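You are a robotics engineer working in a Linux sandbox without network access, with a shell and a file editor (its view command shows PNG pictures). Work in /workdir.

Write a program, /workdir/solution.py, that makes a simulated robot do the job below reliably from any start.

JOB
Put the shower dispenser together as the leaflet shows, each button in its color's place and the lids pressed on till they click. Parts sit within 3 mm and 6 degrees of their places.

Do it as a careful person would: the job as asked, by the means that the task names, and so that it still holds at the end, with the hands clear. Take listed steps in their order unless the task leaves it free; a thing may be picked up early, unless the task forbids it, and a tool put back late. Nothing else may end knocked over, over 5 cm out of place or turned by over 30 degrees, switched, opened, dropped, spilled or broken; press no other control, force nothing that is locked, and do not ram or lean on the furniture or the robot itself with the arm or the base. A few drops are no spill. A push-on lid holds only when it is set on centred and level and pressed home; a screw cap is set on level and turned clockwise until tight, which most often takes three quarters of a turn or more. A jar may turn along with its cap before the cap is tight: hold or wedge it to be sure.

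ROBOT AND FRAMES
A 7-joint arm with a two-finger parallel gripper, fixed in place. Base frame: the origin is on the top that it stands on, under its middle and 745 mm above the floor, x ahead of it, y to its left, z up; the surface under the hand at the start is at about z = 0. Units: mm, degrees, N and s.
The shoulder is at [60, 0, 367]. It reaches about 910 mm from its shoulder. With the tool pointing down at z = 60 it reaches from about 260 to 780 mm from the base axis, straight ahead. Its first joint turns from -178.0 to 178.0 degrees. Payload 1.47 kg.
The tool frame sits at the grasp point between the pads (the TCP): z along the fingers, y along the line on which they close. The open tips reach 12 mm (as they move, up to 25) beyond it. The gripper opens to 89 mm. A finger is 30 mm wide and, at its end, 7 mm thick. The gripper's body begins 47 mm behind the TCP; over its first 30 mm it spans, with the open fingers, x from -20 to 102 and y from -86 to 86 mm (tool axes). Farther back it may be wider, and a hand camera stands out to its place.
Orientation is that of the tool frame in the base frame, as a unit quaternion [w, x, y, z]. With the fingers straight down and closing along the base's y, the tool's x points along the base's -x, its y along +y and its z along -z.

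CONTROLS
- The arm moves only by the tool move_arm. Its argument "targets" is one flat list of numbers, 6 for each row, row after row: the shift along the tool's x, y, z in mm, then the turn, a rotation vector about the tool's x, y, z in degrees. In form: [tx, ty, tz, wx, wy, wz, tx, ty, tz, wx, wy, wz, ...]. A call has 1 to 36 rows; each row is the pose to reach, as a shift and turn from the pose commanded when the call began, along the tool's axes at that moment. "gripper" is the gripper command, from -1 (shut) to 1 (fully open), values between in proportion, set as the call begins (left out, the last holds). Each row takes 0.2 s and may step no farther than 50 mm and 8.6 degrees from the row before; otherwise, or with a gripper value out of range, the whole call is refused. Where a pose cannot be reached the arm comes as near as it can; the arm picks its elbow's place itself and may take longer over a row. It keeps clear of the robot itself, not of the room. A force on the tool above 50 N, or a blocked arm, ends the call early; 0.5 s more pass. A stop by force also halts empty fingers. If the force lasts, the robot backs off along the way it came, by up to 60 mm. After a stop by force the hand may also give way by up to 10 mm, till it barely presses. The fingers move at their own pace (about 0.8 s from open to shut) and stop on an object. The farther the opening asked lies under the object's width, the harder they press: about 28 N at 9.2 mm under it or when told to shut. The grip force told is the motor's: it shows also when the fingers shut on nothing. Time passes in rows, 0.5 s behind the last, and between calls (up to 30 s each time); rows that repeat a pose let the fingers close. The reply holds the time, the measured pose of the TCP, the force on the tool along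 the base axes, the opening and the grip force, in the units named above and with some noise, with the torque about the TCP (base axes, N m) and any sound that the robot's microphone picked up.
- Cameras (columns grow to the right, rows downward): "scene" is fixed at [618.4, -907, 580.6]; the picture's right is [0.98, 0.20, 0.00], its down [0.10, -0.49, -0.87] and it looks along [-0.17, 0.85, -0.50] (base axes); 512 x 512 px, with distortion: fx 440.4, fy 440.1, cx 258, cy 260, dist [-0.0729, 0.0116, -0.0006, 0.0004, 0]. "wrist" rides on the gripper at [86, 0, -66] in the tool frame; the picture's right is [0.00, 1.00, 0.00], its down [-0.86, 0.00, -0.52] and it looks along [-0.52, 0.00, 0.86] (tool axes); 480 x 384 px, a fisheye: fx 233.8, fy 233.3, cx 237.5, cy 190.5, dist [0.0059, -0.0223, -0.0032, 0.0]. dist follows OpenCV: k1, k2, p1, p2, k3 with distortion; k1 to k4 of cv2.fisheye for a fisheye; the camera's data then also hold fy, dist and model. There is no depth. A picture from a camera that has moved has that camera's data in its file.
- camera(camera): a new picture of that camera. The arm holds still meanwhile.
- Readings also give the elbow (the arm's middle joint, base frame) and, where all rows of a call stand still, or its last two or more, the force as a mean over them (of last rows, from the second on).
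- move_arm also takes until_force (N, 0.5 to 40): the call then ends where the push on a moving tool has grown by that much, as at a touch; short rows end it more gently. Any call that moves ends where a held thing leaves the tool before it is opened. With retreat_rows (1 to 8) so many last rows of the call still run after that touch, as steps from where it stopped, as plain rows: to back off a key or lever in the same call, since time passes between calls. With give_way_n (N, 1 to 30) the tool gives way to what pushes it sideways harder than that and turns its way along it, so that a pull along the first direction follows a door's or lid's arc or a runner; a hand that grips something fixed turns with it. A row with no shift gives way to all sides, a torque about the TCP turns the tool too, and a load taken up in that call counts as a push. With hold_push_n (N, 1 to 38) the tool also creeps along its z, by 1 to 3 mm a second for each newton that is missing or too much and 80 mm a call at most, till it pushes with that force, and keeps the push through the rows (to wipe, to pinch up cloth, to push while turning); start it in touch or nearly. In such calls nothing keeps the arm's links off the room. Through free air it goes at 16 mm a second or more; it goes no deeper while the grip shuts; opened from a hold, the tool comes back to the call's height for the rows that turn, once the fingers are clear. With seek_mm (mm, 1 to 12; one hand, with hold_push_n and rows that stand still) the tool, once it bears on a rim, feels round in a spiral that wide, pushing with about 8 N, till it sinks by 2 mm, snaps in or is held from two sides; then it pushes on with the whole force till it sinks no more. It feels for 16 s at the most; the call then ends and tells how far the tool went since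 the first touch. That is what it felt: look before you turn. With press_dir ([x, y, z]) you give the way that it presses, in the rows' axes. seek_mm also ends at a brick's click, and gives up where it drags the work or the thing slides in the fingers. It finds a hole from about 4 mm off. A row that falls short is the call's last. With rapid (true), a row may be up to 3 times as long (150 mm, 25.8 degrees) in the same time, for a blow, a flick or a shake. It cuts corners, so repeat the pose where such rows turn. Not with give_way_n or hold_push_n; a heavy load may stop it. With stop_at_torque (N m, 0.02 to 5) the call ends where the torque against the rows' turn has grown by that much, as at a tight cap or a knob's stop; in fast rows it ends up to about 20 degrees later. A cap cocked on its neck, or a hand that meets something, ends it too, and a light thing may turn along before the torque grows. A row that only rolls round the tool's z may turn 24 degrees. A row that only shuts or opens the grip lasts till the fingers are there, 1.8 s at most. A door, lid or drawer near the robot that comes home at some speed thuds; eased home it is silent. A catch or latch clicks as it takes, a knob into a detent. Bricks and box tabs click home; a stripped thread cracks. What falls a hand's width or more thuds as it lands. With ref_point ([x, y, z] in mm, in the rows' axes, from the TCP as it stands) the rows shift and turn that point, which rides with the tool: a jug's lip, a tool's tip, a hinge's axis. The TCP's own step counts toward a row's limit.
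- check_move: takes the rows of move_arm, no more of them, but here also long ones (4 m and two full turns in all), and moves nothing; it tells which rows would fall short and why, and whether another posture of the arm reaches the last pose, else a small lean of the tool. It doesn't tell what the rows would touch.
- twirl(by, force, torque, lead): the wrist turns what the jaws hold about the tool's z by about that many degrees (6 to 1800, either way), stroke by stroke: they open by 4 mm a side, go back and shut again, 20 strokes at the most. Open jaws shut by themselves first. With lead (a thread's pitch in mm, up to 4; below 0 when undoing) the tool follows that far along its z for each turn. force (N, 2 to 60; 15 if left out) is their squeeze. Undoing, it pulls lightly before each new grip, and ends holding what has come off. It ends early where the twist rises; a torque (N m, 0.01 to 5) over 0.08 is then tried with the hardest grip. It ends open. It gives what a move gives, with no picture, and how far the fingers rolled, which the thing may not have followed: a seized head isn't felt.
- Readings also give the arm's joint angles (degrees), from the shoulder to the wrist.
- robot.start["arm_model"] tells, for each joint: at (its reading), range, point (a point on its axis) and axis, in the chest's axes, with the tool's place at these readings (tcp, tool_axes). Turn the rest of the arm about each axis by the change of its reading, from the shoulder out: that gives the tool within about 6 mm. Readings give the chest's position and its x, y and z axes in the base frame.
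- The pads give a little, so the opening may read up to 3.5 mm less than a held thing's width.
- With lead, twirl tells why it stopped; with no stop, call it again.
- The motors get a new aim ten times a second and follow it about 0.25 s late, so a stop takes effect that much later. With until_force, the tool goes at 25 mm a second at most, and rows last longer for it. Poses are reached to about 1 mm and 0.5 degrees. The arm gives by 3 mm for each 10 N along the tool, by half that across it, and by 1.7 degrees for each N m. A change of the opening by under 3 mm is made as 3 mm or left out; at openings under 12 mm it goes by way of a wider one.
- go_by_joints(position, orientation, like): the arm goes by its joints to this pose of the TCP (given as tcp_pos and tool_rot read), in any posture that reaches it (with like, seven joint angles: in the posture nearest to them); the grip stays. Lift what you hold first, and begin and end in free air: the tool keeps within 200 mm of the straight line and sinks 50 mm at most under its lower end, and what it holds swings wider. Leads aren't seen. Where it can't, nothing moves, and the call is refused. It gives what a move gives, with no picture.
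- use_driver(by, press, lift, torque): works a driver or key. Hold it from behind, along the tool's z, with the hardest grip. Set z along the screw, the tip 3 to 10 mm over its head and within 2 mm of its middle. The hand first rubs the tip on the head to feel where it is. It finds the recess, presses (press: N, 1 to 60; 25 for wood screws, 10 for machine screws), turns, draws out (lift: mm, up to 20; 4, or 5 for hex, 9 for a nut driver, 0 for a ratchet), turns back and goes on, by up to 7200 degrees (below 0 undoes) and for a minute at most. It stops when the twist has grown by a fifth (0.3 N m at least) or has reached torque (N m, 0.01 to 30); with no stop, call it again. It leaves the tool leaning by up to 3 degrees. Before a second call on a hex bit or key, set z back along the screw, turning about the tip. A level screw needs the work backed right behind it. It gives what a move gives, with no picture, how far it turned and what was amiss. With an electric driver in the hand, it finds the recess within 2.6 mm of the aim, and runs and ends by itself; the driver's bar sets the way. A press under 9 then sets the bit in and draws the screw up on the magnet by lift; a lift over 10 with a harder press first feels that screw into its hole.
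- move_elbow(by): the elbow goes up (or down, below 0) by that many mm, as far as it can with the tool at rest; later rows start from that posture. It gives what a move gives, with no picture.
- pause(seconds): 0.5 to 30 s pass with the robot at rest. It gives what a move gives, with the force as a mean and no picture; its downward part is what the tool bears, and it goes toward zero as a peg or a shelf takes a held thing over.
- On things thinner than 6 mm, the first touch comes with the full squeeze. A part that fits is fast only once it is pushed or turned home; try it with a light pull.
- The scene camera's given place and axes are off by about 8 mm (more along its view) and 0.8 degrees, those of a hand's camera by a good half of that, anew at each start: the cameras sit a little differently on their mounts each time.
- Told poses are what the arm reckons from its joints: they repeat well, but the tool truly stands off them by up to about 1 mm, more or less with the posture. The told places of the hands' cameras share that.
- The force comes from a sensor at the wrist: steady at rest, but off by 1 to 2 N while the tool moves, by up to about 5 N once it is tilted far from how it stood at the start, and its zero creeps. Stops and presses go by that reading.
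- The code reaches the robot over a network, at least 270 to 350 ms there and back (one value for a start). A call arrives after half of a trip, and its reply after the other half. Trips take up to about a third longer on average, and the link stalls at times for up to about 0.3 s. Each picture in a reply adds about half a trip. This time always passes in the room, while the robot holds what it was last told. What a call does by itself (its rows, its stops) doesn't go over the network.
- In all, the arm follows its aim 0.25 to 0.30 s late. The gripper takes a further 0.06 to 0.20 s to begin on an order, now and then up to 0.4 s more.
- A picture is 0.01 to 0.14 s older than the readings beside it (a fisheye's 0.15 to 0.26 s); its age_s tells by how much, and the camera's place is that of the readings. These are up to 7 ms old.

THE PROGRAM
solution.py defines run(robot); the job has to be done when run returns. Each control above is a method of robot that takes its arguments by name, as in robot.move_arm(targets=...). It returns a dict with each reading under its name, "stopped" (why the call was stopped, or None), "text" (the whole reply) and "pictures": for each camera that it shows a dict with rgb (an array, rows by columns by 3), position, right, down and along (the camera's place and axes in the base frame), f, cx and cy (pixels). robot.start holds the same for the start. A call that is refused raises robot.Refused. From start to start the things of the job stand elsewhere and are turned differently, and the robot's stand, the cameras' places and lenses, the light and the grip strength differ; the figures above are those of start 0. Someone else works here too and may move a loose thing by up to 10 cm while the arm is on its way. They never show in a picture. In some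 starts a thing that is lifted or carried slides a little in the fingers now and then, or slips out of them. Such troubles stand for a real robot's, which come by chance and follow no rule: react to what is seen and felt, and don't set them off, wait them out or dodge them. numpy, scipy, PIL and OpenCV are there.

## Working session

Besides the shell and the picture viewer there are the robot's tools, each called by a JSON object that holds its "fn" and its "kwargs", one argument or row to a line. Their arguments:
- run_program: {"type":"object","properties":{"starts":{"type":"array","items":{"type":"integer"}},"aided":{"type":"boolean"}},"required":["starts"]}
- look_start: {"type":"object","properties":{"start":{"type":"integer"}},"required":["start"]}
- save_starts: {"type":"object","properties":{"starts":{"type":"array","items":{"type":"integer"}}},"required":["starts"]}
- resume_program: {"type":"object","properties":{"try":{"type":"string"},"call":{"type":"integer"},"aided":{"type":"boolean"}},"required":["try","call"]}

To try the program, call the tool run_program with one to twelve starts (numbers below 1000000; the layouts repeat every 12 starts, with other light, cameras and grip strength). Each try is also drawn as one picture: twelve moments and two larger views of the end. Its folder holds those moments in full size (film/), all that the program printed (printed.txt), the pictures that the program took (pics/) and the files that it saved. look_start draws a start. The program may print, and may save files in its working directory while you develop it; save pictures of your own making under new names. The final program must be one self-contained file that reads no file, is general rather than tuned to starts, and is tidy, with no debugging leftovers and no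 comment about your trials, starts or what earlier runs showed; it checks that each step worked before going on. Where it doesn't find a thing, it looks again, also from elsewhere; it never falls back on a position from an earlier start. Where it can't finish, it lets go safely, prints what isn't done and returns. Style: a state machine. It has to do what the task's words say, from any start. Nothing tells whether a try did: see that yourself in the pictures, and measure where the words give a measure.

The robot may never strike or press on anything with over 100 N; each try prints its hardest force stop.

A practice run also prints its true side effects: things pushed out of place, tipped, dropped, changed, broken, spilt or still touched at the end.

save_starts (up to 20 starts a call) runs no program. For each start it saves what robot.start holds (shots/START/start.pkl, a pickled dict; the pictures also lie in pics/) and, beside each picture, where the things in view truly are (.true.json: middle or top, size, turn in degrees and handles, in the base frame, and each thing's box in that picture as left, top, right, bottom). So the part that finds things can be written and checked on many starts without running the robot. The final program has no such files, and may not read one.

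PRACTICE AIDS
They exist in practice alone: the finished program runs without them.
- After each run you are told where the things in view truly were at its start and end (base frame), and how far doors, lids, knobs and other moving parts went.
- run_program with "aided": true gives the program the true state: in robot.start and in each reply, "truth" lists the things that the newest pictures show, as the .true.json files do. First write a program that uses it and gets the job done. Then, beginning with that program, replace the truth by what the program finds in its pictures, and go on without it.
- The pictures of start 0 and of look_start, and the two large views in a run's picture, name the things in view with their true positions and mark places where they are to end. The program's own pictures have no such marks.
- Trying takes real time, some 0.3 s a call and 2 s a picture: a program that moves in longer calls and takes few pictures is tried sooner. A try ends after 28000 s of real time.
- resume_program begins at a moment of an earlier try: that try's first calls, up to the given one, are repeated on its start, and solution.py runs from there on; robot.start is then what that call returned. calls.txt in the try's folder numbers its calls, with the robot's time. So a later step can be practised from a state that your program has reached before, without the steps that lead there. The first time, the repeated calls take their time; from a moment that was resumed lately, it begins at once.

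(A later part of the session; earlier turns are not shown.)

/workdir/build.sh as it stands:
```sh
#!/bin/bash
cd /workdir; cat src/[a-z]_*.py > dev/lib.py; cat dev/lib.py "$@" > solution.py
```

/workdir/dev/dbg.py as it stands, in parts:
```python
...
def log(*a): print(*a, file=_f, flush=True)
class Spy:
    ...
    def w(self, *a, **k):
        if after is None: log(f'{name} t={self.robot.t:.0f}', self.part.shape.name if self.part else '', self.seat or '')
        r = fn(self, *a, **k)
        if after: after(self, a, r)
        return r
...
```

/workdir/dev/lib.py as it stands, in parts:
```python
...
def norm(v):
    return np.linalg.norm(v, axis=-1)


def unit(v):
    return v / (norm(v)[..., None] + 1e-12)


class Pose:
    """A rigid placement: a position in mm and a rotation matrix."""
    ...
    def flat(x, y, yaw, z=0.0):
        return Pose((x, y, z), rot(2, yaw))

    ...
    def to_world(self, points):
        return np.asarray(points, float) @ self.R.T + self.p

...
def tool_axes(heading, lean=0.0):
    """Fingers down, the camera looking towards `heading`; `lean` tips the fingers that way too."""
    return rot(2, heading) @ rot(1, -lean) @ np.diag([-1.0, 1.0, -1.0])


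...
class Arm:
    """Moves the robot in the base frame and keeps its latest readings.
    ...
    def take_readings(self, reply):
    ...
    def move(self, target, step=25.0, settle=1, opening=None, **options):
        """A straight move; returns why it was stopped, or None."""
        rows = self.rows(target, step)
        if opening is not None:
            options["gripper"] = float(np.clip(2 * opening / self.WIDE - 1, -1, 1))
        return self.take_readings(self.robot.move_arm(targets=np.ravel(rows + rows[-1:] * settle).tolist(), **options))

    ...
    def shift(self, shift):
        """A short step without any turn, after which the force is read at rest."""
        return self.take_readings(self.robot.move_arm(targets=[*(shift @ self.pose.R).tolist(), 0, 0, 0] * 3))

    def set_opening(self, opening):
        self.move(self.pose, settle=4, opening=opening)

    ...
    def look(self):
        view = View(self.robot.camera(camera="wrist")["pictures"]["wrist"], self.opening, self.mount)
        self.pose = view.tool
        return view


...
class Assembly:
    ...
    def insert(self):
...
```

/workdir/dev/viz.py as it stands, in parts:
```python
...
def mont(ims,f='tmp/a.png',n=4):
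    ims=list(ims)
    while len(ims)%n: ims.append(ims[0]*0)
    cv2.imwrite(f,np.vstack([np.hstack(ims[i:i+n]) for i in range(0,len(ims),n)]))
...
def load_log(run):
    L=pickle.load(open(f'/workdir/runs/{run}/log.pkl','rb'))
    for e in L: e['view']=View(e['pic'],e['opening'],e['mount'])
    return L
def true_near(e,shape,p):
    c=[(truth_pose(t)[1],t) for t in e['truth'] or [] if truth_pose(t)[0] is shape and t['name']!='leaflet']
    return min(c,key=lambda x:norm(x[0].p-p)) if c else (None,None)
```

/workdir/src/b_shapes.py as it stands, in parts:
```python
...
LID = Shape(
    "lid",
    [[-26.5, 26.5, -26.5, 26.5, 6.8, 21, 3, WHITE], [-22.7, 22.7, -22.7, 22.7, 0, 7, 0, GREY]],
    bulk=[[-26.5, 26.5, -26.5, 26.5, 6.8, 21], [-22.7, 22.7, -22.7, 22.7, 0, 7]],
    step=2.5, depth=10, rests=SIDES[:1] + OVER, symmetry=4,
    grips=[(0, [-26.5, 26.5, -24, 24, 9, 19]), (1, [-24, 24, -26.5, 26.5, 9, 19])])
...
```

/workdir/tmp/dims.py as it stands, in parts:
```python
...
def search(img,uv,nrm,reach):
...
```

```bash
cd /workdir; cat > dev/ins.py <<'EOF'
import re,sys,numpy as np
run=sys.argv[1]; only=sys.argv[2] if len(sys.argv)>2 else ''
lines=open(f'/workdir/runs/{run}/log.txt').read().split('\n')
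yaw=0; on=False; buf=[]; p0=None
num=lambda s:np.array([float(x) for x in s.split()])
def flush():
    global buf
    if buf: print('    ',' '.join(buf)[:int(sys.argv[3]) if len(sys.argv)>3 else 900]); buf=[]
for l in lines:
    m=re.search(r'sight_stand stand agree (\S+) at \[(.*?)\].*yaw (\S+)',l)
    if m: yaw=np.radians(float(m[3])); S=np.array([[np.cos(yaw),-np.sin(yaw),0],[np.sin(yaw),np.cos(yaw),0],[0,0,1]]); p0=None
    if l.startswith('insert'): flush(); on=only in l; armed=0
    if l and not l.startswith(' ') and not l.startswith(('insert','verify','SETB')): flush(); on=False
    if not on: continue
    if 'sight_stand' in l: armed+=1
    m=re.search(r'#(\d+) \d+s move_arm (\{.*\})? -> \[(.*?)\] F\[(.*?)\] w(\S+) (.*)',l)
    if m and armed>=2 and not m[2]:
        p,F=num(m[3]),num(m[4])
        if p0 is None: p0=p; F0=F; buf.append(f'#{m[1]} z0={p[2]}')
        d=S.T@(p-p0); f=S.T@(F-F0)
        if np.abs(f).max()>0.8 or m[6].strip(): buf.append(f'({d[0]:.1f},{d[1]:.1f},{d[2]:.1f} F{f[0]:.0f},{f[1]:.0f},{f[2]:.0f}{m[6].strip()[:30]})')
        else: buf.append(f'{d[2]:.0f}')
    elif l.startswith(('insert','SETB')) or 'verify' in l and 'agree' in l: flush(); print(l[:150])
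flush()
EOF
python dev/ins.py 019_start1
```

```text
insert t=115 pump right pump
     #52 z0=95.1 0 1 -1 -3 -4 (-0.4,0.9,-4.3 F-0,-1,2) (-0.5,0.9,-4.5 F-1,-2,6) (-1.4,-0.1,-8.2 F-1,-0,2) (-0.8,0.1,-8.2 F-2,-1,6) (-0.9,0.4,-8.3 F-2,-2,8) (-0.8,0.2,-8.3 F-2,-1,10) (-0.9,0.2,-8.2 F-1,0,5) 78
     verify pump agree 0.73/138 at [428.  259.2  51.8] rot [-0.2  0.3] yaw 2.9
insert t=160 pump left pump
     #81 z0=94.3 0 0 -1 -2 -4 (-0.0,-0.3,-3.5 F-1,-1,3) (-0.0,-0.4,-3.7 F-2,-2,9) (-0.2,-0.5,-3.9 F-3,-3,12) -2 0 0 -1 -3 -4 (-0.5,-1.4,-6.3 F-0,1,0) -7 (-0.6,-1.3,-7.3 F-1,0,3) (-0.5,-1.1,-7.4 F-2,-1,9) (-0.6,-1.1,-7.3 F-1,-0,4) 82
     verify pump agree 0.75/138 at [272.6 250.6  51.3] rot [-0.1 -0. ] yaw 2.7
insert t=282 pump middle pump
     #142 z0=94.9 0 0 -2 -3 -4 (-0.3,-0.3,-6.0 F-0,-2,0) -7 (-0.0,-0.3,-8.0 F-0,-1,3) (0.1,-0.2,-8.2 F-1,-2,6) (0.2,-0.1,-8.2 F-2,-2,12) (0.2,-0.3,-8.0 F0,0,4) 80
     verify pump agree 0.78/139 at [349.9 254.9  50.9] rot [-0.5 -0.2] yaw 3.0
insert t=332 button right button
     #170 z0=113.8 0 0 -2 -3 -4 -6 -8 -9 -13 -18 -21 -23 (0.2,-0.3,-23.9 F-0,-1,2) (0.2,-0.3,-23.9 F1,-2,2) 57
     verify button agree 0.88/85 at [429.4 212.9  57.6] rot [0.7 0.2] yaw 3.3
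insert t=388 button left button
     #207 z0=112.3 0 -0 -2 -2 -4 -5 -7 -8 -12 -16 -20 -22 -24 (0.4,0.7,-24.1 F-0,-2,3) (0.4,0.7,-24.1 F-0,-2,3) 59
     verify button agree 0.94/85 at [275.2 204.2  58.7] rot [ 0.8 -0.1] yaw 3.2
insert t=443 button middle button
     #242 z0=116.1 0 0 -1 -2 -4 -6 -7 -9 -12 -16 -20 -24 (0.2,-0.5,-24.6 F0,-1,2) (0.4,-0.8,-25.5 F-1,-2,5) (0.2,-0.7,-25.4 F0,-3,3) 54
     verify button agree 0.70/75 at [352.9 206.2  58.9] rot [ 1.1 -0. ] yaw 2.8
insert t=531 chamber right chamber
     #285 z0=208.0 0 -0 -1 -3 -5 -6 -8 -9 -13 -17 -22 -25 -29 -33 -37 -38 (0.4,0.8,-38.8 F0,0,3) (0.5,0.9,-38.9 F-1,0,6) (0.7,1.2,-39.0 F-3,-1,10) (0.7,1.1,-38.9 F-1,-1,6) 36
     verify chamber agree 0.63/211 at [428.3 259.7  84.1] rot [-0.2 -0. ] yaw 3.1
insert t=615 chamber left chamber
     #333 z0=206.2 0 1 -1 -2 -4 -5 (-0.7,-0.3,-6.0 F-1,0,2) (-0.9,-0.4,-8.6 F-1,-0,-0) -12 -16 -20 -24 -28 -32 -36 -38 (-1.5,-0.2,-38.3 F-2,-1,3) (-1.7,-0.3,-38.3 F-1,-0,5) (-1.8,-0.1,-38.4 F-0,-1,7) (-1.6,0.1,-38.5 F-3,-2,12) (-1.8,-0.6,-38.3 F-0,0,5) 35
     verify chamber agree 0.64/213 at [272.8 251.   83.7] rot [-0.2  0. ] yaw 3.4
insert t=678 chamber middle chamber
     #373 z0=205.8 0 0 -2 -3 -5 -6 -8 -9 -13 -17 (-0.6,-0.5,-21.5 F2,-1,0) (-0.2,-0.9,-26.0 F1,-0,0) (-0.1,-0.9,-29.4 F1,0,-0) -34 -38 -39 (-0.1,-1.1,-39.6 F1,1,3) (0.3,-0.7,-40.0 F-0,0,6) (0.6,-0.6,-40.1 F-1,0,11) (0.3,-1.1,-39.9 F0,1,4) 36
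     verify chamber agree 0.56/146 at [350.2 257.5  89.8] rot [ 1.2 -0.2] yaw 3.2
insert t=740 lid middle lid
     #411 z0=207.3 0 1 -2 -3 -4 -6 -7 (1.7,0.3,-7.3 F-1,0,4) (1.9,0.4,-7.7 F-0,0,5) (1.7,1.6,-7.7 F-0,-0,8) (2.0,1.7,-7.9 F-1,-1,10) (2.5,1.8,-8.4 F-2,-2,13) (2.5,1.7,-8.5 F-2,-1,16) (2.4,1.8,-8.6 F-2,-3,18) (2.0,1.4,-8.8 F-2,-1,19) (2.0,1.5,-8.9 F-3,-2,22) (2.0,1.3,-9.0 F-3,-2,25) (1.8,1.1,-9.2 F-2,-3,26) (2.0,0.8,-9.8 F-2,-3,30) (2.1,0.8,-10.1 F-2,-3,32) (1.0,-0.4,-9.7 F2,2,13) 36
     verify lid agree 0.82/63 at [349.7 254.9 167.3] rot [-0.1  1.4] yaw -86.9
insert t=1008 lid left lid
     #560 z0=203.9 0 -0 (0.3,1.0,-1.2 F-1,0,1) (0.2,1.3,-1.4 F-2,-1,5) (0.3,1.4,-1.4 F-2,-2,8) (0.1,1.4,-1.5 F-2,-1,9) (-0.3,1.1,-1.5 F-0,0,2) (0.2,-1.1,-1.2 F-1,1,1) -0 -1 (-0.1,-1.0,-1.2 F-1,-0,5) (0.5,-0.5,-1.3 F-2,-2,8) (0.4,-0.6,-1.4 F-2,-1,10) (-0.3,-1.1,-1.2 F0,0,2) -2 -0 -2 (0.6,2.9,-1.9 F-2,1,3) (0.3,3.4,-2.0 F-1,0,4) (0.2,3.9,-2.4 F-2,-1,8) (0.5,4.3,-2.7 F-3,-0,11) (0.0,2.4,-1.8 F-0,1,2) -1 0 -1 (-1.4,0.9,-1.6 F-0,-1,4) (-0.8,1.9,-2.2 F0,0,5) (-0.5,1.9,-2.5 F-1,1,7) (-0.7,2.2,-2.6 F-1,0,10) (-2.1,0.9,-1.9 F1,1,2) (1.3,-0.2,-1.2 F-2,2,1) (2.1,-0.4,-0.3 F-3,2,1) (2.3,-0.0,-0.4 F-3,1,4) (2.5,0.6,-0.9 F-4,1,6) (2.3,0.7,-1.2 F-4,0,8) (2.2,0.5,-1.4 F-5,2,10) (1.7,1.2,-1.6 F-5,0,14) (1.5,0.8,-1.5 F-3,3,6) (0.8,-3.6,-1.1 F-2,2,4) -1 (0.4,-3.2,-1.2 F-2,0,5) (0.6,-2.7,-1.4 F-3,0,8) (0.2,-2.4,-1.5 F-2,-0,9) (-0.0,-2.2,-1.6 F-2,-0,13) (0.0,-3.4,-1.5 F-1,1,4) (-2.3,2.0,-1.3 F1,-0,2) -2 (-1.6,2.8
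SETBACK the left lid stopped 8 mm short of its seat
insert t=1142 lid left lid
     #650 z0=214.2 0 1 -0 -3 -4 -5 -7 -8 -10 -11 (-0.1,0.5,-11.1 F-0,0,5) (0.1,0.5,-11.3 F-1,0,8) (0.2,1.0,-11.5 F-1,0,10) (0.3,1.5,-11.9 F-2,-0,15) (0.1,1.6,-12.0 F-2,-0,18) (-0.4,1.2,-12.2 F-1,-1,20) (-0.3,1.3,-12.5 F-2,-2,25) (-0.6,1.0,-12.7 F-0,-2,27) (-0.4,0.4,-12.9 F-0,-2,30) (-0.2,0.2,-13.1 F-1,-1,31) (-0.5,-0.4,-12.9 F1,1,12) 35
     verify lid agree 0.56/63 at [274.2 251.7 164.6] rot [ 0.4 -0.1] yaw -175.5
```

```bash
cd /workdir && grep -nE "thud|click|sound" runs/019_start*/log.txt | cut -c1-200 | head -20; sed -n '/^pick t=7[0-9][0-9] lid/,$p' runs/019_start1/log.txt | grep -vE "move_arm  ->" | cut -c1-170 | head -150
```

```text
runs/019_start1/log.txt:160:   #113 219s go_by_joints  -> [365.1  21.9 147.4] F[-0.6 -1.8 -0.1] w24.4 the held thing left the tool; the comman heard: thud
runs/019_start1/log.txt:976:   #480 861s move_arm  -> [399.8   0.4  90.3] F[ 0.4  0.  -0.1] w1.2 stopped in row 3: the held thing left th heard: thud
runs/019_start1/log.txt:1329:   #686 1205s go_by_joints  -> [506.9  88.1 180.1] F[0.1 1.3 0.4] w6.7 the held thing left the tool; the comman heard: thud
pick t=724 lid middle lid
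   #398 725s move_arm {'gripper': 0.5523059617547805} -> [390.2 409.8 151.1] F[ 0.4 -0.3 -0.5] w67.9 
   #399 look 81 ['pick', 'run']
     locate lid agree 0.88/82 at [389.4 408.6  -0.4] rot [ 0. -0.] yaw 37.7
   #401 look 82 ['pick', 'run']
     locate lid agree 0.82/82 at [389.1 408.3  -0.3] rot [ 0. -0.] yaw 37.8
   #403 731s move_arm {'until_force': 7} -> [389.7 408.7  31.1] F[ 0.   0.  -0.2] w67.9 
   #404 734s move_arm {'gripper': -1.0} -> [389.6 408.6  31.2] F[ 0.2  0.1 -0.1] w52.8 
carry t=736 lid middle lid
   #406 look 83 ['carry', 'run']
     check_load lid agree 0.52/70 at [389.2 408.  119.6] rot [-0.1  1.6] yaw 37.7
     check_load lid agree 0.52/70 at [388.7 407.6 120. ] rot [-0.1 -2.3] yaw 37.7
     check_load lid agree 0.52/70 at [389.1 407.9 119.5] rot [-0.1  1.8] yaw 37.7
     check_load lid agree 0.51/70 at [388.7 407.7 120. ] rot [-0.1 -2.4] yaw 37.8
     check_load lid agree 0.51/68 at [386.8 406.2 117.1] rot [-0.1  4.6] yaw 37.7
     check_load lid agree 0.52/70 at [388.5 407.5 119.7] rot [-0.1 -2. ] yaw 37.7
     check_load lid agree 0.09/72 at [393.  410.9 119.4] rot [-0.1  0.3] yaw 37.7
     check_load lid agree 0.24/50 at [387.6 406.5 123.4] rot [-0.1 10.1] yaw 37.7
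     check_load lid agree 0.48/71 at [390.7 409.3 122.5] rot [-0.1 -5.5] yaw 37.7
     check_load lid agree 0.03/70 at [385.4 405.3 121.5] rot [-0.1  1.3] yaw 37.8
     check_load lid agree 0.53/70 at [389.4 408.1 119.8] rot [-0.1  1.4] yaw 37.7
     check_load lid agree 0.26/50 at [386.2 405.8 115.6] rot [-0.  14.3] yaw 37.8
     check_load lid agree 0.35/68 at [391.7 409.8 116.2] rot [-0.1 -9.9] yaw 37.7
     check_load lid agree 0.08/68 at [385.4 405.1 123. ] rot [-0.1  6.8] yaw 37.7
     check_load lid agree 0.27/72 at [388.2 407.4 121.8] rot [ -0.  -10.1] yaw 37.8
     check_load lid agree 0.53/68 at [386.3 405.9 116.6] rot [-0.1  5.2] yaw 37.8
     check_load lid agree 0.32/56 at [392.9 410.8 121.4] rot [-0.1  9.2] yaw 37.7
     check_load lid agree 0.09/72 at [394.1 411.7 117.8] rot [-0.1 -8. ] yaw 37.7
     check_load lid agree 0.05/72 at [392.7 410.8 114.4] rot [-0.1  1.9] yaw 37.7
     check_load lid agree 0.09/50 at [385.2 405.1 124.3] rot [-0.   8.6] yaw 37.8
     check_load lid agree 0.26/72 at [388.4 407.5 122.9] rot [ -0.1 -13.2] yaw 37.7
     check_load lid agree 0.45/50 at [388.  407.1 123. ] rot [-0.1 10.9] yaw 37.7
     check_load lid agree 0.25/72 at [395.3 412.8 122.1] rot [ -0.1 -11.1] yaw 37.7
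     check_load lid agree 0.62/50 at [383.2 403.5 113.6] rot [-0.1  9.6] yaw 37.7
     held [-7.3  0.  37. ] [-7.3 -7.3 89.8]
   #407 740s go_by_joints  -> [349.9 252.1 252.4] F[ 0.3  0.1 -0.6] w52.8 
insert t=740 lid middle lid
   #408 look 84 ['insert', 'run']
     check_load lid agree 0.59/69 at [350.3 248.2 221.4] rot [-0.  -6.3] yaw -86.7
     held [-0.8 -0.  31.5] [-2. -2. 90.]
     sight_stand stand agree 0.71/115 at [350.7 244.4   0.2] rot [0.3 0. ] yaw 3.0
   #410 look 85 ['insert', 'run']
     check_load lid agree 0.57/70 at [350.5 253.8 187. ] rot [ 0.2 -0.9] yaw -87.0
     held [ 0.6  0.1 30.4] [-1.2 -1.2 90. ]
     sight_stand stand agree 0.50/49 at [349.7 244.    0.2] rot [0.3 0. ] yaw 3.0
   #432 776s move_arm {'gripper': 0.5523059617547805} -> [349.3 256.3 197.8] F[ 0.5 -0.2 -0.3] w68.7 
verify t=778 lid middle lid
   #434 look 86 ['verify', 'run']
     verify lid agree 0.82/63 at [349.7 254.9 167.3] rot [-0.1  1.4] yaw -86.9
choose t=778 lid middle lid
   #435 782s go_by_joints  -> [568.6 110.6 236.4] F[ 0.6 -0.2  0. ] w68.7 
   #436 784s go_by_joints  -> [493.7  88.3 151.7] F[ 0.4 -0.2 -0.3] w68.7 
pick t=784 lid left lid
   #437 786s move_arm {'gripper': 0.5523059617547805} -> [493.7  88.1 150.6] F[ 0.7 -0.2 -0.2] w68.7 
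   #438 look 87 ['pick', 'run']
     locate lid agree 0.87/82 at [494.4  88.9  -0.2] rot [ 0. -0.] yaw 17.6
   #440 look 88 ['pick', 'run']
     locate lid agree 0.63/100 at [494.   89.3  -0.1] rot [ 0.1 -0. ] yaw 17.7
   #442 792s move_arm {'until_force': 7} -> [494.   89.3  30.9] F[ 0.5 -0.2 -0.2] w68.7 
   #443 794s move_arm {'gripper': -1.0} -> [494.   89.3  31. ] F[ 0.6 -0.5  0.2] w52.8 
carry t=796 lid left lid
   #445 look 89 ['carry', 'run']
     check_load lid agree 0.38/67 at [494.   90.5 119.8] rot [3.  0.4] yaw 17.7
     check_load lid agree 0.56/70 at [493.6  91.5 120.4] rot [-3.   0.3] yaw 17.7
     held [-2.4  0.  30.9] [ 3.2 -0.   0. ]
   #446 800s go_by_joints  -> [404.3   0.4 151.2] F[ 0.8 -0.4 -0.1] w52.8 
set_down t=800 lid left lid
   #447 look 90 ['set_down', 'run']
     check_load lid agree 0.61/70 at [401.8   0.2 121.1] rot [1.  0.3] yaw 90.0
     held [-1.1  0.  30.6] [ 2.3 -0.1  0.1]
   #449 806s move_arm {'until_force': 4} -> [402.7   0.1  32. ] F[ 0.2 -0.3  0.2] w52.8 stopped in row 9: the force on the tool 
   #450 808s move_arm {'gripper': 0.5523059617547805} -> [402.8   0.1  32. ] F[ 0.5 -0.3  0. ] w68.7 
choose t=810 lid left lid
   #452 812s go_by_joints  -> [400.2   0.6 151.3] F[ 0.5 -0.5 -0.5] w68.7 
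pick t=812 lid left lid
   #453 814s move_arm {'gripper': 0.5523059617547805} -> [401.3  -0.4 151.3] F[ 0.3 -0.4  0. ] w68.7 
   #454 look 91 ['pick', 'run']
     locate lid agree 0.85/82 at [401.5   0.   -0.3] rot [-0. -0.] yaw 90.1
   #456 look 92 ['pick', 'run']
     locate lid agree 0.88/82 at [401.3  -0.3  -0.2] rot [-0.  0.] yaw 90.1
   #458 820s move_arm {'until_force': 7} -> [401.4  -0.7  30.5] F[ 0.5 -0.2 -0.2] w68.7 
   #459 822s move_arm {'gripper': -1.0} -> [401.4  -0.6  30.7] F[0.4 0.1 0.1] w52.8 
carry t=824 lid left lid
   #461 look 93 ['carry', 'run']
     check_load lid agree 0.65/70 at [401.4  -0.1 120.2] rot [1.7 0.2] yaw 90.2
     held [ 0.   0.1 30.7] [-1.6  0.  -0. ]
   #462 829s go_by_joints  -> [401.1   0.6 150.6] F[ 0.8 -0.3 -0.5] w52.8 
set_down t=829 lid left lid
   #463 look 94 ['set_down', 'run']
     check_load lid agree 0.53/70 at [399.8  -0.1 121.2] rot [-0.   0.2] yaw -44.9
     check_load lid agree 0.53/70 at [400.9   0.9 120.6] rot [-2.4  0.2] yaw -44.9
     check_load lid agree 0.52/70 at [399.9  -0.  121. ] rot [0.2 0.2] yaw -44.9
     check_load lid agree 0.53/70 at [400.9   0.9 120.6] rot [-2.5  0.2] yaw -44.9
     check_load lid agree 0.52/68 at [400.4   0.3 120.5] rot [0.7 0.2] yaw -44.9
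     check_load lid agree 0.53/70 at [401.1   1.2 120.4] rot [-2.3  0.2] yaw -44.9
     check_load lid agree 0.08/74 at [395.   -4.9 121.1] rot [0.4 0.2] yaw -44.9
     check_load lid agree 0.26/50 at [401.8   1.8 124.4] rot [8.8 0.2] yaw -44.9
     check_load lid agree 0.46/70 at [398.6  -1.5 124. ] rot [-6.9  0.2] yaw -44.9
     check_load lid agree 0.05/70 at [404.4   4.4 122.4] rot [1.8 0.2] yaw -44.9
     check_load lid agree 0.52/70 at [399.6  -0.3 121.4] rot [-0.2  0.2] yaw -44.9
     check_load lid agree 0.37/50 at [402.5   2.5 116.9] rot [13.   0.2] yaw -44.9
     check_load lid agree 0.27/70 at [397.3  -2.6 117. ] rot [-13.3   0.2] yaw -44.9
     check_load lid agree 0.10/50 at [404.3   4.4 123.6] rot [7.8 0.2] yaw -44.9
     check_load lid agree 0.37/70 at [401.9   2.  119.9] rot [-3.9  0.2] yaw -45.0
     check_load lid agree 0.52/70 at [401.1   1.2 120.3] rot [-2.2  0.2] yaw -45.0
     check_load lid agree 0.41/56 at [397.   -2.9 122.6] rot [8.1 0.2] yaw -44.9
     check_load lid agree 0.10/72 at [395.9  -4.1 118.8] rot [-9.7  0.2] yaw -44.9
     check_load lid agree 0.02/72 at [396.5  -3.5 115.9] rot [-0.1  0.2] yaw -44.9
     check_load lid agree 0.11/50 at [404.8   4.9 125.3] rot [10.9  0.2] yaw -44.9
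     check_load lid agree 0.48/72 at [400.8   0.7 124.7] rot [-16.2   0.2] yaw -44.9
     check_load lid agree 0.11/54 at [398.3  -1.8 125. ] rot [11.7  0.2] yaw -44.9
     check_load lid agree 0.42/74 at [394.2  -5.9 128.3] rot [-7.4  0.2] yaw -44.9
     check_load lid agree 0.61/50 at [405.5   5.5 114.3] rot [9.1 0.2] yaw -44.9
     held [-7.4  0.1 36.6] [-10.5   0.   -0. ]
   #465 835s move_arm {'until_force': 4} -> [400.2  -0.   35.3] F[ 0.7 -0.5  0. ] w52.8 
   #466 837s move_arm {'gripper': 0.5523059617547805} -> [400.2  -0.   35.3] F[ 0.6 -0.3  0.1] w68.7 
choose t=839 lid left lid
   #468 842s go_by_joints  -> [400.8  -0.  151.2] F[ 0.7 -0.2  0. ] w68.7 
pick t=842 lid left lid
   #469 843s move_arm {'gripper': 0.5523059617547805} -> [400.8   0.1 151.2] F[ 0.6 -0.3  0. ] w68.7 
   #470 look 95 ['pick', 'run']
     locate lid agree 0.64/82 at [399.5  -0.8  -0.1] rot [-0. -0.] yaw -45.4
   #472 look 96 ['pick', 'run']
     locate lid agree 0.85/82 at [397.4  -2.4  -0.2] rot [-0.  0.] yaw -46.7
   #474 849s move_arm {'until_force': 7} -> [397.9  -1.8  31.1] F[ 0.7 -0.2  0. ] w68.7 
   #475 851s move_arm {'gripper': -1.0} -> [397.1  -2.7  31.2] F[ 0.8 -0.4  0.2] w52.8 
carry t=853 lid left lid
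   #477 look 97 ['carry', 'run']
     check_load lid agree 0.63/70 at [396.3  -2.5 120.7] rot [-1.6 -0. ] yaw -45.2
     held [ 1.2 -0.  30.5] [ 1.4 -0.1  0. ]
   #478 859s go_by_joints  -> [400.   -0.1 150.6] F[ 0.7 -0.2 -0.3] w52.8 
set_down t=859 lid left lid
   #479 look 98 ['set_down', 'run']
     check_load lid agree 0.61/71 at [400.5  -0.1 120.2] rot [-0.8  0.2] yaw 90.1
     held [ 0.9 -0.1 30.7] [ 2.3 -0.  -0. ]
SETBACK the lid slipped out of the fingers
recover t=861 lid left lid
   #482 865s move_arm {'gripper': 1.0} -> [399.6  -0.2 150.4] F[ 0.7 -0.1  0. ] w88.7 
survey t=865 lid left lid
   #483 867s go_by_joints  -> [329.   -0.1 379.5] F[ 0.9 -0.3  0.1] w88.7 
   #484 look 99 ['look_from', 'overview']
   #485 870s go_by_joints  -> [252.2  51.3 378.9] F[ 1.2 -0.4  0.1] w88.7 
   #486 look 100 ['look_from', 'overview']
     survey stand agree 0.78/141 at [350.9 243.2   0.3] rot [0.3 0. ] yaw 3.0
find_parts t=870 lid left lid
     parts [('lid', 572, 342, 55), ('lid', 359, -1, 2)] missing 0
choose t=870 lid left lid
   #487 880s go_by_joints  -> [442.  169.6 435.5] F[ 0.9 -0.1  0.3] w88.7 
   #488 883s go_by_joints  -> [573.5 345.2 150.5] F[ 0.9 -0.3  0.7] w88.7 
pick t=883 lid 
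```

```bash
cd /workdir && export OMP_NUM_THREADS=1; grep -c REFUSED runs/019_start1/log.txt; grep -nE " (776|778|779|742|746)\.[0-9] s" runs/019_start1/calls.txt; cat > tmp/v1.py <<'EOF'
import sys; sys.path.insert(0,'dev')
from viz import *
L=load_log('019_start1')
ims=[]
for i in (82,83,84,85,86,90):
    e=L[i]; v=e['view']; P,t=true_near(e,LID,v.tool.p); 
    print(i,v.tool.p,t['centre'],t['yaw'])
    ims.append(cv2.resize(v.rgb[60:384,78:402,::-1],(500,500),interpolation=cv2.INTER_CUBIC))
mont(ims,n=3)
EOF
python tmp/v1.py
```

```text
9
406:406 742.1 s move_arm
407:407 742.4 s camera
429:429 776.0 s move_arm
431:431 778.0 s camera
82 [388.68 408.12  54.53] [390.0, 410.0, 11.0] -142.0
83 [389.14 408.12 150.58] [390.0, 409.0, 130.0] -142.0
84 [350.06 252.28 252.65] [350.0, 248.0, 232.0] 93.0
85 [350.39 255.7  217.42] [350.0, 254.0, 197.0] 93.0
86 [346.34 254.   243.75] [350.0, 254.0, 178.0] 93.0
90 [404.59   0.27 151.59] [404.0, 0.0, 131.0] -90.0
```

View /workdir/tmp/a.png

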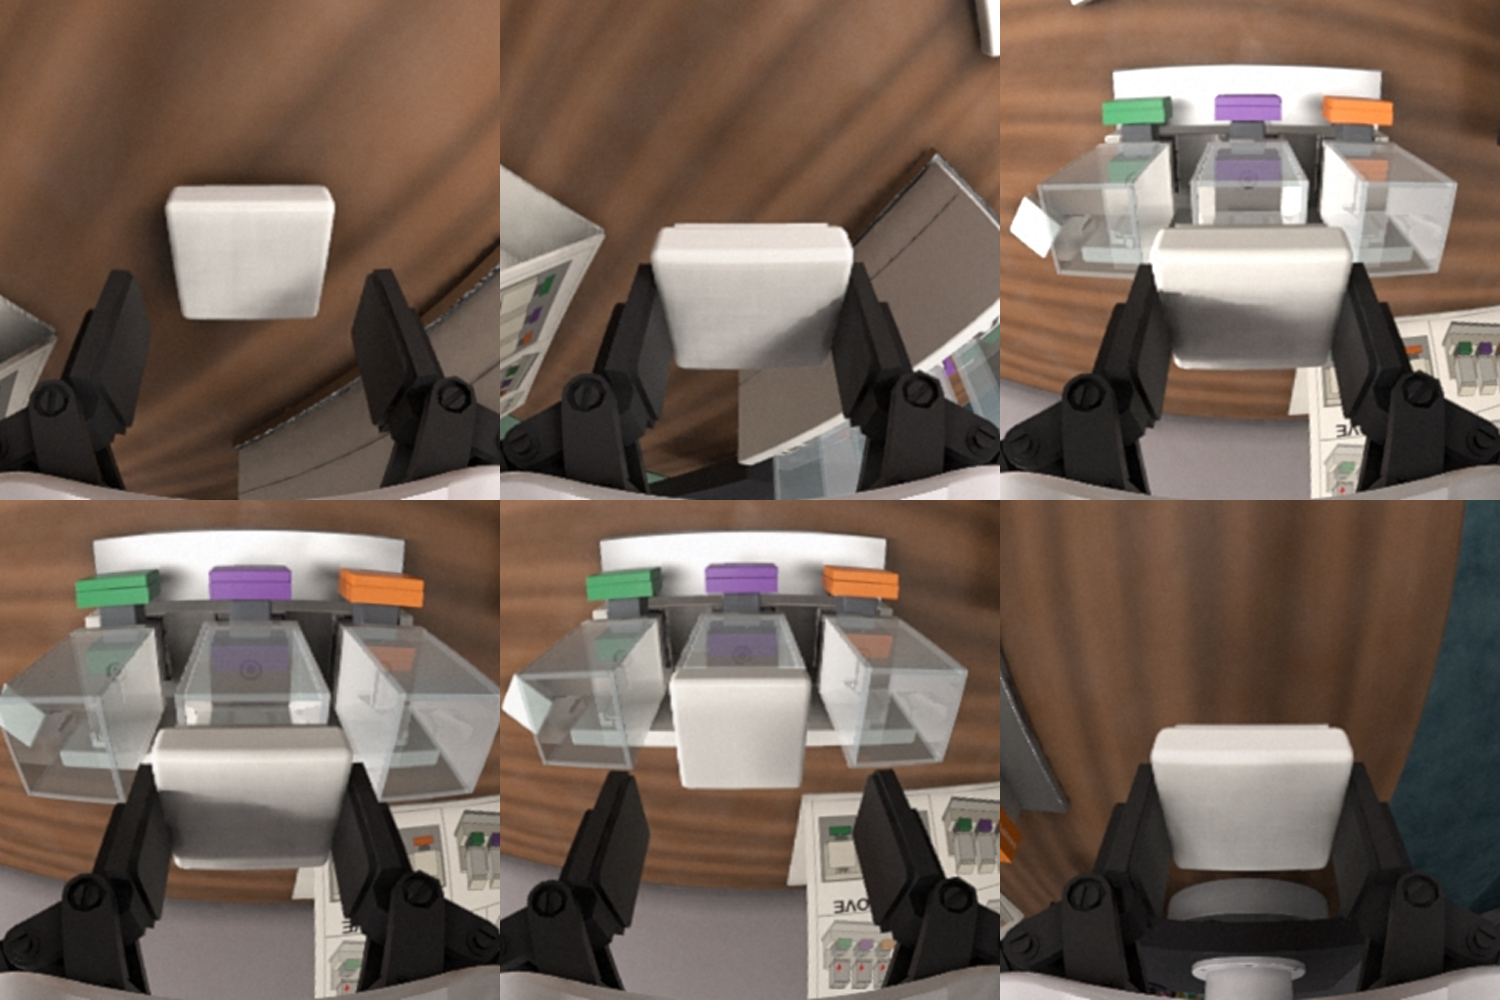

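```bash
cd /workdir && cat > dev/x1.py <<'EOF'
def run(robot):
    np.set_printoptions(precision=1, suppress=True)
    arm = Arm(robot)
    arm.set_opening(0)
    arm.move(Pose((349.8,254.7,218), arm.pose.R), settle=2); F0 = arm.force; out=[]
    for k in range(20):
        r = robot.move_arm(targets=[0,0,1.5,0,0,0]*3); arm.take_readings(r)
        print(arm.pose.p, arm.force-F0, [l for l in r['text'].split('\n') if 'heard' in l], r['stopped'] or '')
        if arm.force[2] > 42 or r['stopped']: break
    arm.move(Pose((349.8,254.7,250), arm.pose.R), opening=80); arm.look()
EOF
./build.sh dev/x1.py
```

```text
(no output)
```

{"fn": "resume_program", "kwargs": {
  "try": "019_start1",
  "call": 431
}}

```text
start 1: the program ran to its end; ended at 811 s after 24 calls; force stops 2, the hardest at 52 N; side effects: none; picture: runs/020_start1/film.png
truly, at the start (base frame, mm): dispenser stand middle [351.0, 242.0, 61.0], turned 3.0 degrees; pump middle [376.0, 81.0, 21.0], turned 63.0 degrees; orange button middle [-25.0, 270.0, 15.0], turned 147.0 degrees; soap chamber middle [502.0, 438.0, 45.0], turned -139.0 degrees; pump middle [275.0, 375.0, 21.0], turned 68.0 degrees; purple button middle [-44.0, 391.0, 15.0], turned 151.0 degrees; soap chamber middle [716.0, 312.0, 45.0], turned -109.0 degrees; pump middle [91.0, 237.0, 21.0], turned 63.0 degrees; green button middle [38.0, 381.0, 15.0], turned -24.0 degrees; soap chamber middle [829.0, 157.0, 45.0], turned -127.0 degrees; chamber lid middle [572.0, 342.0, 11.0], turned -37.0 degrees; chamber lid middle [390.0, 410.0, 11.0], turned -142.0 degrees; chamber lid middle [494.0, 88.0, 11.0], turned -162.0 degrees
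truly, at the end (base frame, mm): dispenser stand middle [350.0, 239.0, 61.0], turned 5.0 degrees; pump middle [273.0, 220.0, 70.0], turned 5.0 degrees; orange button middle [276.0, 192.0, 51.0], turned 5.0 degrees; soap chamber middle [474.0, 381.0, 45.0], turned -138.0 degrees; pump middle [428.0, 233.0, 70.0], turned 5.0 degrees; purple button middle [226.0, 341.0, 15.0], turned 68.0 degrees; soap chamber middle [716.0, 312.0, 45.0], turned -109.0 degrees; pump middle [350.0, 238.0, 71.0], turned 5.0 degrees; green button middle [430.0, 205.0, 51.0], turned 5.0 degrees; soap chamber middle [419.0, 134.0, 26.0], turned 102.0 degrees; chamber lid middle [572.0, 342.0, 11.0], turned -37.0 degrees; chamber lid middle [270.0, 149.0, 27.0], turned -70.0 degrees; chamber lid middle [494.0, 88.0, 11.0], turned -162.0 degrees; leaflet middle [59.0, 541.0, 133.0], turned 2.0 degrees
[350.2 255.  216.8] [-0.1 -0.2  0. ] [] 
[350.3 255.1 214.8] [-0.1 -0.1  0. ] [] 
[350.3 254.9 213.6] [-0.1  0.  -0.1] [] 
[350.  254.3 211.7] [-0.1 -0.1  0. ] [] 
[350.3 254.7 210.6] [-0.1 -0.1  0.1] [] 
[350.  254.7 209.4] [ 0.2  0.1 -0.1] [] 
[350.3 254.7 207.6] [-0.2 -0.1  0.2] [] 
[350.2 254.7 206.5] [ 0.  -0.2  0. ] [] 
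[350.1 254.5 204.3] [ 0.  -0.1  0.2] [] 
[350.3 254.8 203.4] [ 0.  -0.2  0.1] [] 
[350.  254.7 201.4] [ 0.  -0.1  0.2] [] 
[350.2 254.6 200.6] [ 0.  -0.2  0. ] [] 
[350.1 254.7 198.4] [ 0.  -0.2  0. ] [] 
[349.9 254.7 197.3] [ 0.  -0.2  0. ] [] 
[350.2 254.8 195.4] [ 0.  -0.1  0.2] [] 
[349.6 253.7 194.5] [ 0.  -0.2  0. ] [] 
[349.7 254.2 192.2] [-0.1 -0.3  0.2] [] 
[349.8 254.1 191. ] [ 0.  -0.2  0.1] [] 
[349.8 254.2 189. ] [-0.2 -0.2  0.3] [] 
[349.9 254.2 188. ] [ 0.1 -0.1  0.2] []
```

```bash
cd /workdir; ls -l --time-style=full-iso runs/019_start0 runs/019_start1 | cut -c24-; ls -l --time-style=full-iso runs/019_start1/pics | sed -n '2p;$p'; python dev/ins.py 019_start0 "" 700 | head -50
```

```text
t    22293 1970-01-01 00:00:00.000000000 +0000 calls.txt
t     4096 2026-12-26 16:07:41.166995157 +0000 film
t  1121203 1970-01-01 00:00:00.000000000 +0000 film.png
t 53351582 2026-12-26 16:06:43.426992722 +0000 log.pkl
t   156840 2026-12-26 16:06:43.426992722 +0000 log.txt
t    12288 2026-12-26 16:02:42.238163370 +0000 pics
t      523 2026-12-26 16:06:43.402992721 +0000 printed.txt
t    84077 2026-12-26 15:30:11.877852504 +0000 solution.py



t    14326 1970-01-01 00:00:00.000000000 +0000 calls.txt
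t     4096 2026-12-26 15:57:49.322970194 +0000 film
t  1135691 1970-01-01 00:00:00.000000000 +0000 film.png
t 73359188 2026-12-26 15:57:00.946968154 +0000 log.pkl
t    92882 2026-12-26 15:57:00.946968154 +0000 log.txt
t    12288 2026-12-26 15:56:58.158968036 +0000 pics
t      392 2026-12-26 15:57:00.898968152 +0000 printed.txt
t    84077 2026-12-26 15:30:10.748869387 +0000 solution.py
-rw-r--r-- 1 agent agent    275 1970-01-01 00:00:00.000000000 +0000 000_scene.json
-rw-r--r-- 1 agent agent 231292 1970-01-01 00:00:00.000000000 +0000 741_wrist.png
insert t=270 pump left pump
     #112 z0=95.6 0 -0 -2 -3 -5 (-0.9,-0.2,-5.7 F2,-0,2) (-0.8,-0.3,-5.7 F2,-2,7) (-0.6,-0.5,-6.0 F2,-2,8) (-0.6,-1.0,-6.4 F3,-4,14) -4 -0 -0 -2 -3 -4 -6 (-0.6,-1.9,-6.0 F1,1,5) (0.4,-1.8,-8.9 F0,2,0) (-0.1,-1.6,-9.6 F0,-0,4) (-0.2,-1.5,-9.6 F1,-1,6) (-0.3,-1.3,-9.7 F2,-3,13) (-0.2,-1.2,-9.6 F0,-0,4) 79
     verify pump agree 0.55/131 at [ 434.5 -106.9   49.4] rot [0.3 0.1] yaw -135.5
insert t=332 pump middle pump
     #151 z0=95.2 0 0 -1 -3 -4 -6 -7 -9 (-0.8,0.1,-9.0 F1,-1,3) (-0.9,0.1,-9.1 F2,-4,9) (-0.9,0.1,-9.0 F1,-1,4) 80
     verify pump agree 0.58/131 at [ 379.4 -162.2   49.4] rot [ 0.  -0.1] yaw -135.5
insert t=416 pump right pump
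     #198 z0=95.5 0 -0 -2 -4 -5 (-0.8,1.1,-6.1 F-0,-2,2) (-1.1,0.8,-6.6 F0,-3,6) -10 (-0.6,0.4,-10.1 F-0,-0,4) (-0.6,0.7,-10.2 F1,-3,11) -10 80
     verify pump agree 0.63/129 at [ 323.2 -217.6   49.7] rot [ 0.1 -0.1] yaw -135.1
insert t=472 button middle button
     #229 z0=114.8 0 0 -1 -2 -4 -5 -7 -8 -13 -16 -21 -22 -24 -25 -27 (0.1,-0.1,-27.8 F-0,-1,2) (0.1,0.0,-27.8 F-1,-0,2) 58
     verify button agree 0.37/85 at [ 345.7 -128.8   57.5] rot [-0. -0.] yaw -135.2
insert t=531 button right button
     #265 z0=115.9 0 0 -2 -3 -4 -6 -8 -9 -13 -18 -21 -22 -24 -26 -27 (-0.1,1.6,-28.1 F1,-1,2) (-0.0,1.8,-28.6 F1,-2,8) (-0.3,1.7,-28.3 F2,1,2) 58
     verify button agree 0.35/85 at [ 289.8 -183.4   58. ] rot [0.1 0.1] yaw -135.1
insert t=595 button left button
     #303 z0=114.1 0 -0 -1 -3 -4 -6 -7 -9 -13 -17 -22 -22 -24 -25 -27 (-0.1,0.6,-27.2 F-0,-3,3) (-0.1,0.6,-27.2 F-0,-3,3) 55
     verify button agree 0.89/85 at [400.7 -73.9  55. ] rot [ 1.3 -0. ] yaw -135.5
insert t=651 chamber left chamber
     #337 z0=208.5 0 -0 -2 -4 -5 -6 -8 -10 -13 -18 -22 -26 -30 -34 -38 -39 (-0.2,1.1,-40.0 F0,0,1) (-0.2,1.3,-40.1 F1,-1,5) (-0.1,1.3,-40.2 F0,-1,7) (-0.1,1.6,-40.3 F1,-3,12) (-0.0,1.1,-40.1 F-0,-0,5) 34
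     verify chamber agree 0.45/213 at [ 434.9 -107.7   83.3] rot [-0.5 -0.1] yaw -135.0
insert t=719 chamber right chamber
     #375 z0=207.5 0 0 -1 -2 -4 -5 -7 -8 -12 -17 (-0.1,1.6,-19.8 F-1,-1,1) (-0.4,1.6,-20.2 F-0,-2,5) (-0.8,1.3,-20.7 F0,-3,8) (-0.7,1.1,-21.0 F-0,-2,9) -2 -0 1 -1 -3 -4 -5 -7 -8 -12 -16 -20 (0.1,-0.1,-24.2 F-0,0,2) (-0.1,-0.9,-25.3 F-1,2,0) (-0.0,0.8,-25.8 F-1,0,9) -2 -0 1 -2 -2 (-0.6,2.8,-2.0 F0,-2,5) (-0.6,2.8,-2.2 F-0,-1,7) (-0.6,2.9,-2.3 F0,-4,12) -3 -0 0 -1 -3 -4 -6 (-2.5,0.1,-6.4 F1,0,1) (-1.8,0.6,-7.1 F2,-0,4) (-1.1,-0.8,-10.7 F1,0,-1) -14 -18 -22 (-0.9,-0.1,-25.4 F1,1,2) (-0.9,0.4,-25.6 F1,0,5) (-0.7,1.0,-25.8 F0,-0,8) (-0.8,1.2,-25.9 F1,-1,12) -3 0 (1.8,-0.4,0.1 F-1,-0,-1) -1 -2 -4 -5 -7 (0.8,-0.2,-8.3 F-1,-0,-0) (0.6,-0.5,-12.3 F-1,-0,-1) (1.1,-0.5,-16.4 F-3,0,-0) (0.9,-0.4,-20.6 F-1,-0
SETBACK the right chamber stopped 37 mm short of its seat
insert t=878 chamber right chamber
     #482 z0=207.7 0 -0 -2 -3 -5 -6 (-0.9,1.2,-7.1 F1,-1,2) (-0.5,1.1,-9.6 F1,0,0) (-0.4,0.9,-13.2 F1,-0,0) -17 -21 (-0.2,1.1,-24.5 F0,-1,3) (-0.1,1.0,-25.8 F0,0,3) (-0.2,1.2,-25.9 F0,-1,6) (-0.2,1.5,-26.1 F0,-3,11) -2 -0 -0 -2 -3 -4 -6 -8 (-0.6,-1.3,-8.3 F1,0,0) -13 -17 -21 (-0.3,-0.3,-24.4 F1,1,2) (-0.5,-0.6,-25.7 F2,1,3) (-0.2,-0.6,-25.8 F1,0,6) (-0.3,0.1,-25.9 F2,0,8) (0.1,1.3,-26.1 F-0,-1,13) -3 -0 -0 -2 (-0.6,2.5,-2.2 F0,0,1) (-0.8,2.8,-2.3 F0,-1,6) (-0.7,2.5,-2.4 F0,-1,7) (-0.9,2.3,-2.6 F1,-3,12) -3 0 -0 -2 -4 -5 (-2.8,-0.4,-5.6 F2,1,2) (-2.2,0.1,-6.4 F3,-0,4) (-1.1,-0.9,-10.0 F3,1,0) (-0.4,-0.9,-14.1 F2,0,-0) (-0.3,-0.1,-17.8 F1,0,-0) -22 (-0.1,0.2,-24.8 F2,1,3) (-0.4,-0.2,-25.7 F2,0,4) (
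SETBACK the right chamber stopped 37 mm short of its seat
insert t=1041 chamber right chamber
     #592 z0=208.3 0 -1 -2 -4 -5 -7 (-0.2,-0.2,-7.5 F1,0,2) (0.1,-0.6,-9.9 F2,0,0) (0.5,-0.4,-13.7 F1,0,0) -18 -22 (0.9,-0.6,-25.5 F0,0,1) (1.3,0.0,-26.5 F-0,0,3) (1.2,0.4,-26.6 F-0,-0,6) (1.1,0.8,-26.5 F1,-2,9) -2 -0 -0 -2 -4 -5 -6 -8 (0.4,-1.9,-9.7 F2,0,0) -14 -18 (0.5,-1.6,-21.8 F1,1,0) (0.7,-1.4,-25.1 F0,0,1) (0.5,-1.6,-26.4 F1,0,4) (0.4,-1.0,-26.5 F1,-0,6) (0.4,-0.5,-26.6 F1,-0,8) (0.6,0.2,-26.8 F1,-1,13) -4 -1 0 -2 -3 (-0.3,1.7,-3.0 F-0,-1,3) (-0.5,2.3,-3.1 F0,-3,8) (-0.5,2.2,-3.2 F0,-3,10) (-0.2,0.9,-2.9 F-0,0,1) -1 -0 -2 -3 -4 -5 (-1.8,-0.6,-6.6 F2,1,2) (-0.9,-0.1,-7.4 F2,-1,5) (-0.7,-0.3,-7.7 F3,-2,8) (0.4,-1.6,-12.3 F2,0,0) (0.6,-2.0,-16.3 F1,-0,0) -20 -24 (0.8,-0.1,-26.3 F0,-0,4) (0.8,
SETBACK the right chamber stopped 37 mm short of its seat
insert t=1211 chamber right chamber
     #706 z0=207.6 0 -0 -1 -3 -4 -6 -7 -9 -13 -17 -21 -25 (0.6,1.1,-25.8 F0,-2,8) (0.7,1.0,-25.9 F-0,-2,10) -3 -1 0 -1 -3 -4 -6 -7 -8 -13 -16 (0.2,-1.3,-20.5 F0,1,-0) -25 (0.4,0.9,-25.7 F-1,-1,7) (0.4,1.0,-25.8 F-0,-1,10) -3 -0 0 -1 (0.6,2.1,-2.2 F-0,-0,2) (0.6,2.5,-2.3 F-0,-2,5) (0.6,2.8,-2.2 F0,-2,7) (0.4,2.7,-2.3 F1,-3,12) (0.5,1.9,-2.3 F-1,1,3) -1 -0 -2 -3 -4 -6 (-1.6,0.2,-6.2 F1,0,2) (-0.8,0.1,-7.3 F2,-0,4) (-0.3,-0.3,-11.2 F2,-1,-1) (-0.0,0.1,-14.5 F1,0,-0) -18 -23 (0.3,0.6,-25.6 F-0,-0,2) (0.2,0.8,-25.8 F-0,-1,6) (0.2,1.1,-26.0 F0,-2,8) (0.3,0.9,-26.0 F-0,-1,10) -3 -0 -0 -1 -3 -4 -6 -7 -8 (1.7,0.0,-13.0 F-1,-0,-1) (1.6,-0.6,-16.8 F-1,-0,-0) -22 (2.0,-0.6,-24.5 F-3,0,1) (1.1,-1.1,-25.7 F0,-
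SETBACK the right chamber stopped 37 mm short of its seat
insert t=1376 chamber right chamber
     #817 z0=207.6 0 0 -2 -4 -5 -6 -7 -10 -13 (0.4,-0.1,-17.0 F1,0,-0) (0.3,0.6,-21.2 F1,0,0) (0.7,0.7,-25.0 F0,0,1) (0.6,0.9,-25.7 F0,0,2) (0.6,1.2,-25.9 F0,-1,6) (0.5,1.2,-26.0 F1,-1,9) (0.8,1.5,-26.2 F0,-3,14) -3 -0 -1 -2 -3 -5 -6 -7 (0.4,-1.3,-8.4 F-0,1,1) (0.2,-1.3,-13.0 F1,2,0) (0.6,-1.1,-17.1 F0,1,0) -21 (0.9,-1.4,-25.0 F1,2,0) (0.9,0.6,-26.1 F-0,0,8) (0.9,0.9,-26.2 F-0,-1,10) -3 0 -0 -2 (-0.0,2.5,-2.1 F-0,-0,2) (-0.1,2.6,-2.1 F0,-2,7) (-0.6,2.4,-2.2 F-0,-2,10) -3 0 -0 -2 -3 -5 (-1.5,-1.0,-5.7 F1,0,1) (-1.1,-0.2,-6.4 F2,-0,3) (-0.6,0.1,-7.3 F2,-0,5) (-0.3,-1.0,-11.1 F2,0,1) (0.5,-1.1,-12.6 F1,0,-0) (0.4,-1.1,-15.8 F1,0,0) -21 -24 (0.3,0.9,-26.1 F1,0,6) (0.3,1.0,-26.3 F1,-0,10) -2 0 -0 -2 -
SETBACK the right chamber stopped 37 mm short of its seat
insert t=1541 chamber right chamber
     #928 z0=207.5 0 0 -1 -3 -4 -5 -7 (-0.2,2.0,-8.3 F1,0,0) (0.1,1.8,-12.7 F1,0,0) -16 -21 (0.3,1.9,-24.1 F0,-0,1) (-0.0,1.1,-25.7 F1,0,3) (-0.0,1.8,-25.9 F1,-0,6) (0.1,2.3,-25.9 F3,-1,9) (0.3,2.1,-26.0 F2,-1,11) -3 0 -0 -2 -3 -5 -6 -7 -8 (0.1,-0.4,-12.5 F2,2,0) (0.4,-0.2,-16.8 F0,1,0) -20 (-0.1,-0.1,-24.3 F1,1,2) (0.4,0.1,-25.4 F1,0,3) (0.3,0.8,-25.6 F1,-0,6) (0.2,1.8,-25.9 F0,0,8) (0.2,2.2,-26.1 F1,-1,13) -2 -1 -0 -1 -3 -4 -5 (-0.2,2.0,-7.0 F0,-1,1) (0.1,1.6,-8.2 F1,-1,0) -13 (-0.2,2.1,-16.9 F2,-1,0) (0.2,1.6,-20.0 F1,-1,0) (0.3,1.8,-24.6 F1,-0,1) (0.2,2.1,-25.7 F1,-2,7) (0.5,2.3,-25.9 F-0,-3,11) -2 -0 0 -1 -2 -4 -5 (-2.0,0.4,-6.0 F2,1,3) (-1.3,0.3,-6.8 F3,-1,5) (-0.3,-0.3,-10.6 F3,2,-1) (-0.3
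SETBACK the right chamber stopped 37 mm short of its seat
```

```bash
cd /workdir && cat > dev/x1.py <<'EOF'
def run(robot):
    np.set_printoptions(precision=1, suppress=True)
    arm = Arm(robot)
    def push(n, limit, step=1.5):
        F0 = arm.force; out = ''; F = 0*F0
        for k in range(n):
            side = F*[1,1,0]
            d = arm.pose.R.T @ ((0.15*side + 0.3*unit(side))*(norm(side)>1.2) - step*Z)
            r = robot.move_arm(targets=[*d,0,0,0]*3); arm.take_readings(r); F = arm.force-F0
            out += f" {arm.pose.p[2]:.1f}:{F[2]:.0f}" + ''.join(l for l in r['text'].split('\n') if 'heard' in l) + (r['stopped'] or '')
            if F[2] > limit or r['stopped']: break
        print(out)
    R = tool_axes(172-180)
    arm.move(Pose((462,-289,200), R), opening=70); arm.move(Pose((462,-289,31), R)); arm.set_opening(0)
    arm.move(Pose((462,-289,200), R)); R = tool_axes(-52); C = Pose.flat(575,-181,-52).to_world([0,-4.7,0])
    arm.move(Pose(C+200*Z, R)); arm.move(Pose(C+125*Z, R), settle=2)
    push(25, 40)
    arm.shift(10*Z); arm.set_opening(70); arm.move(Pose(C+170*Z, R)); arm.look(); arm.set_opening(0); arm.move(Pose(C+135*Z, R), settle=2)
    push(25, 42)
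    arm.move(Pose(C+170*Z, R), opening=80); arm.look()
EOF
./build.sh dev/x1.py
```

```text
(no output)
```

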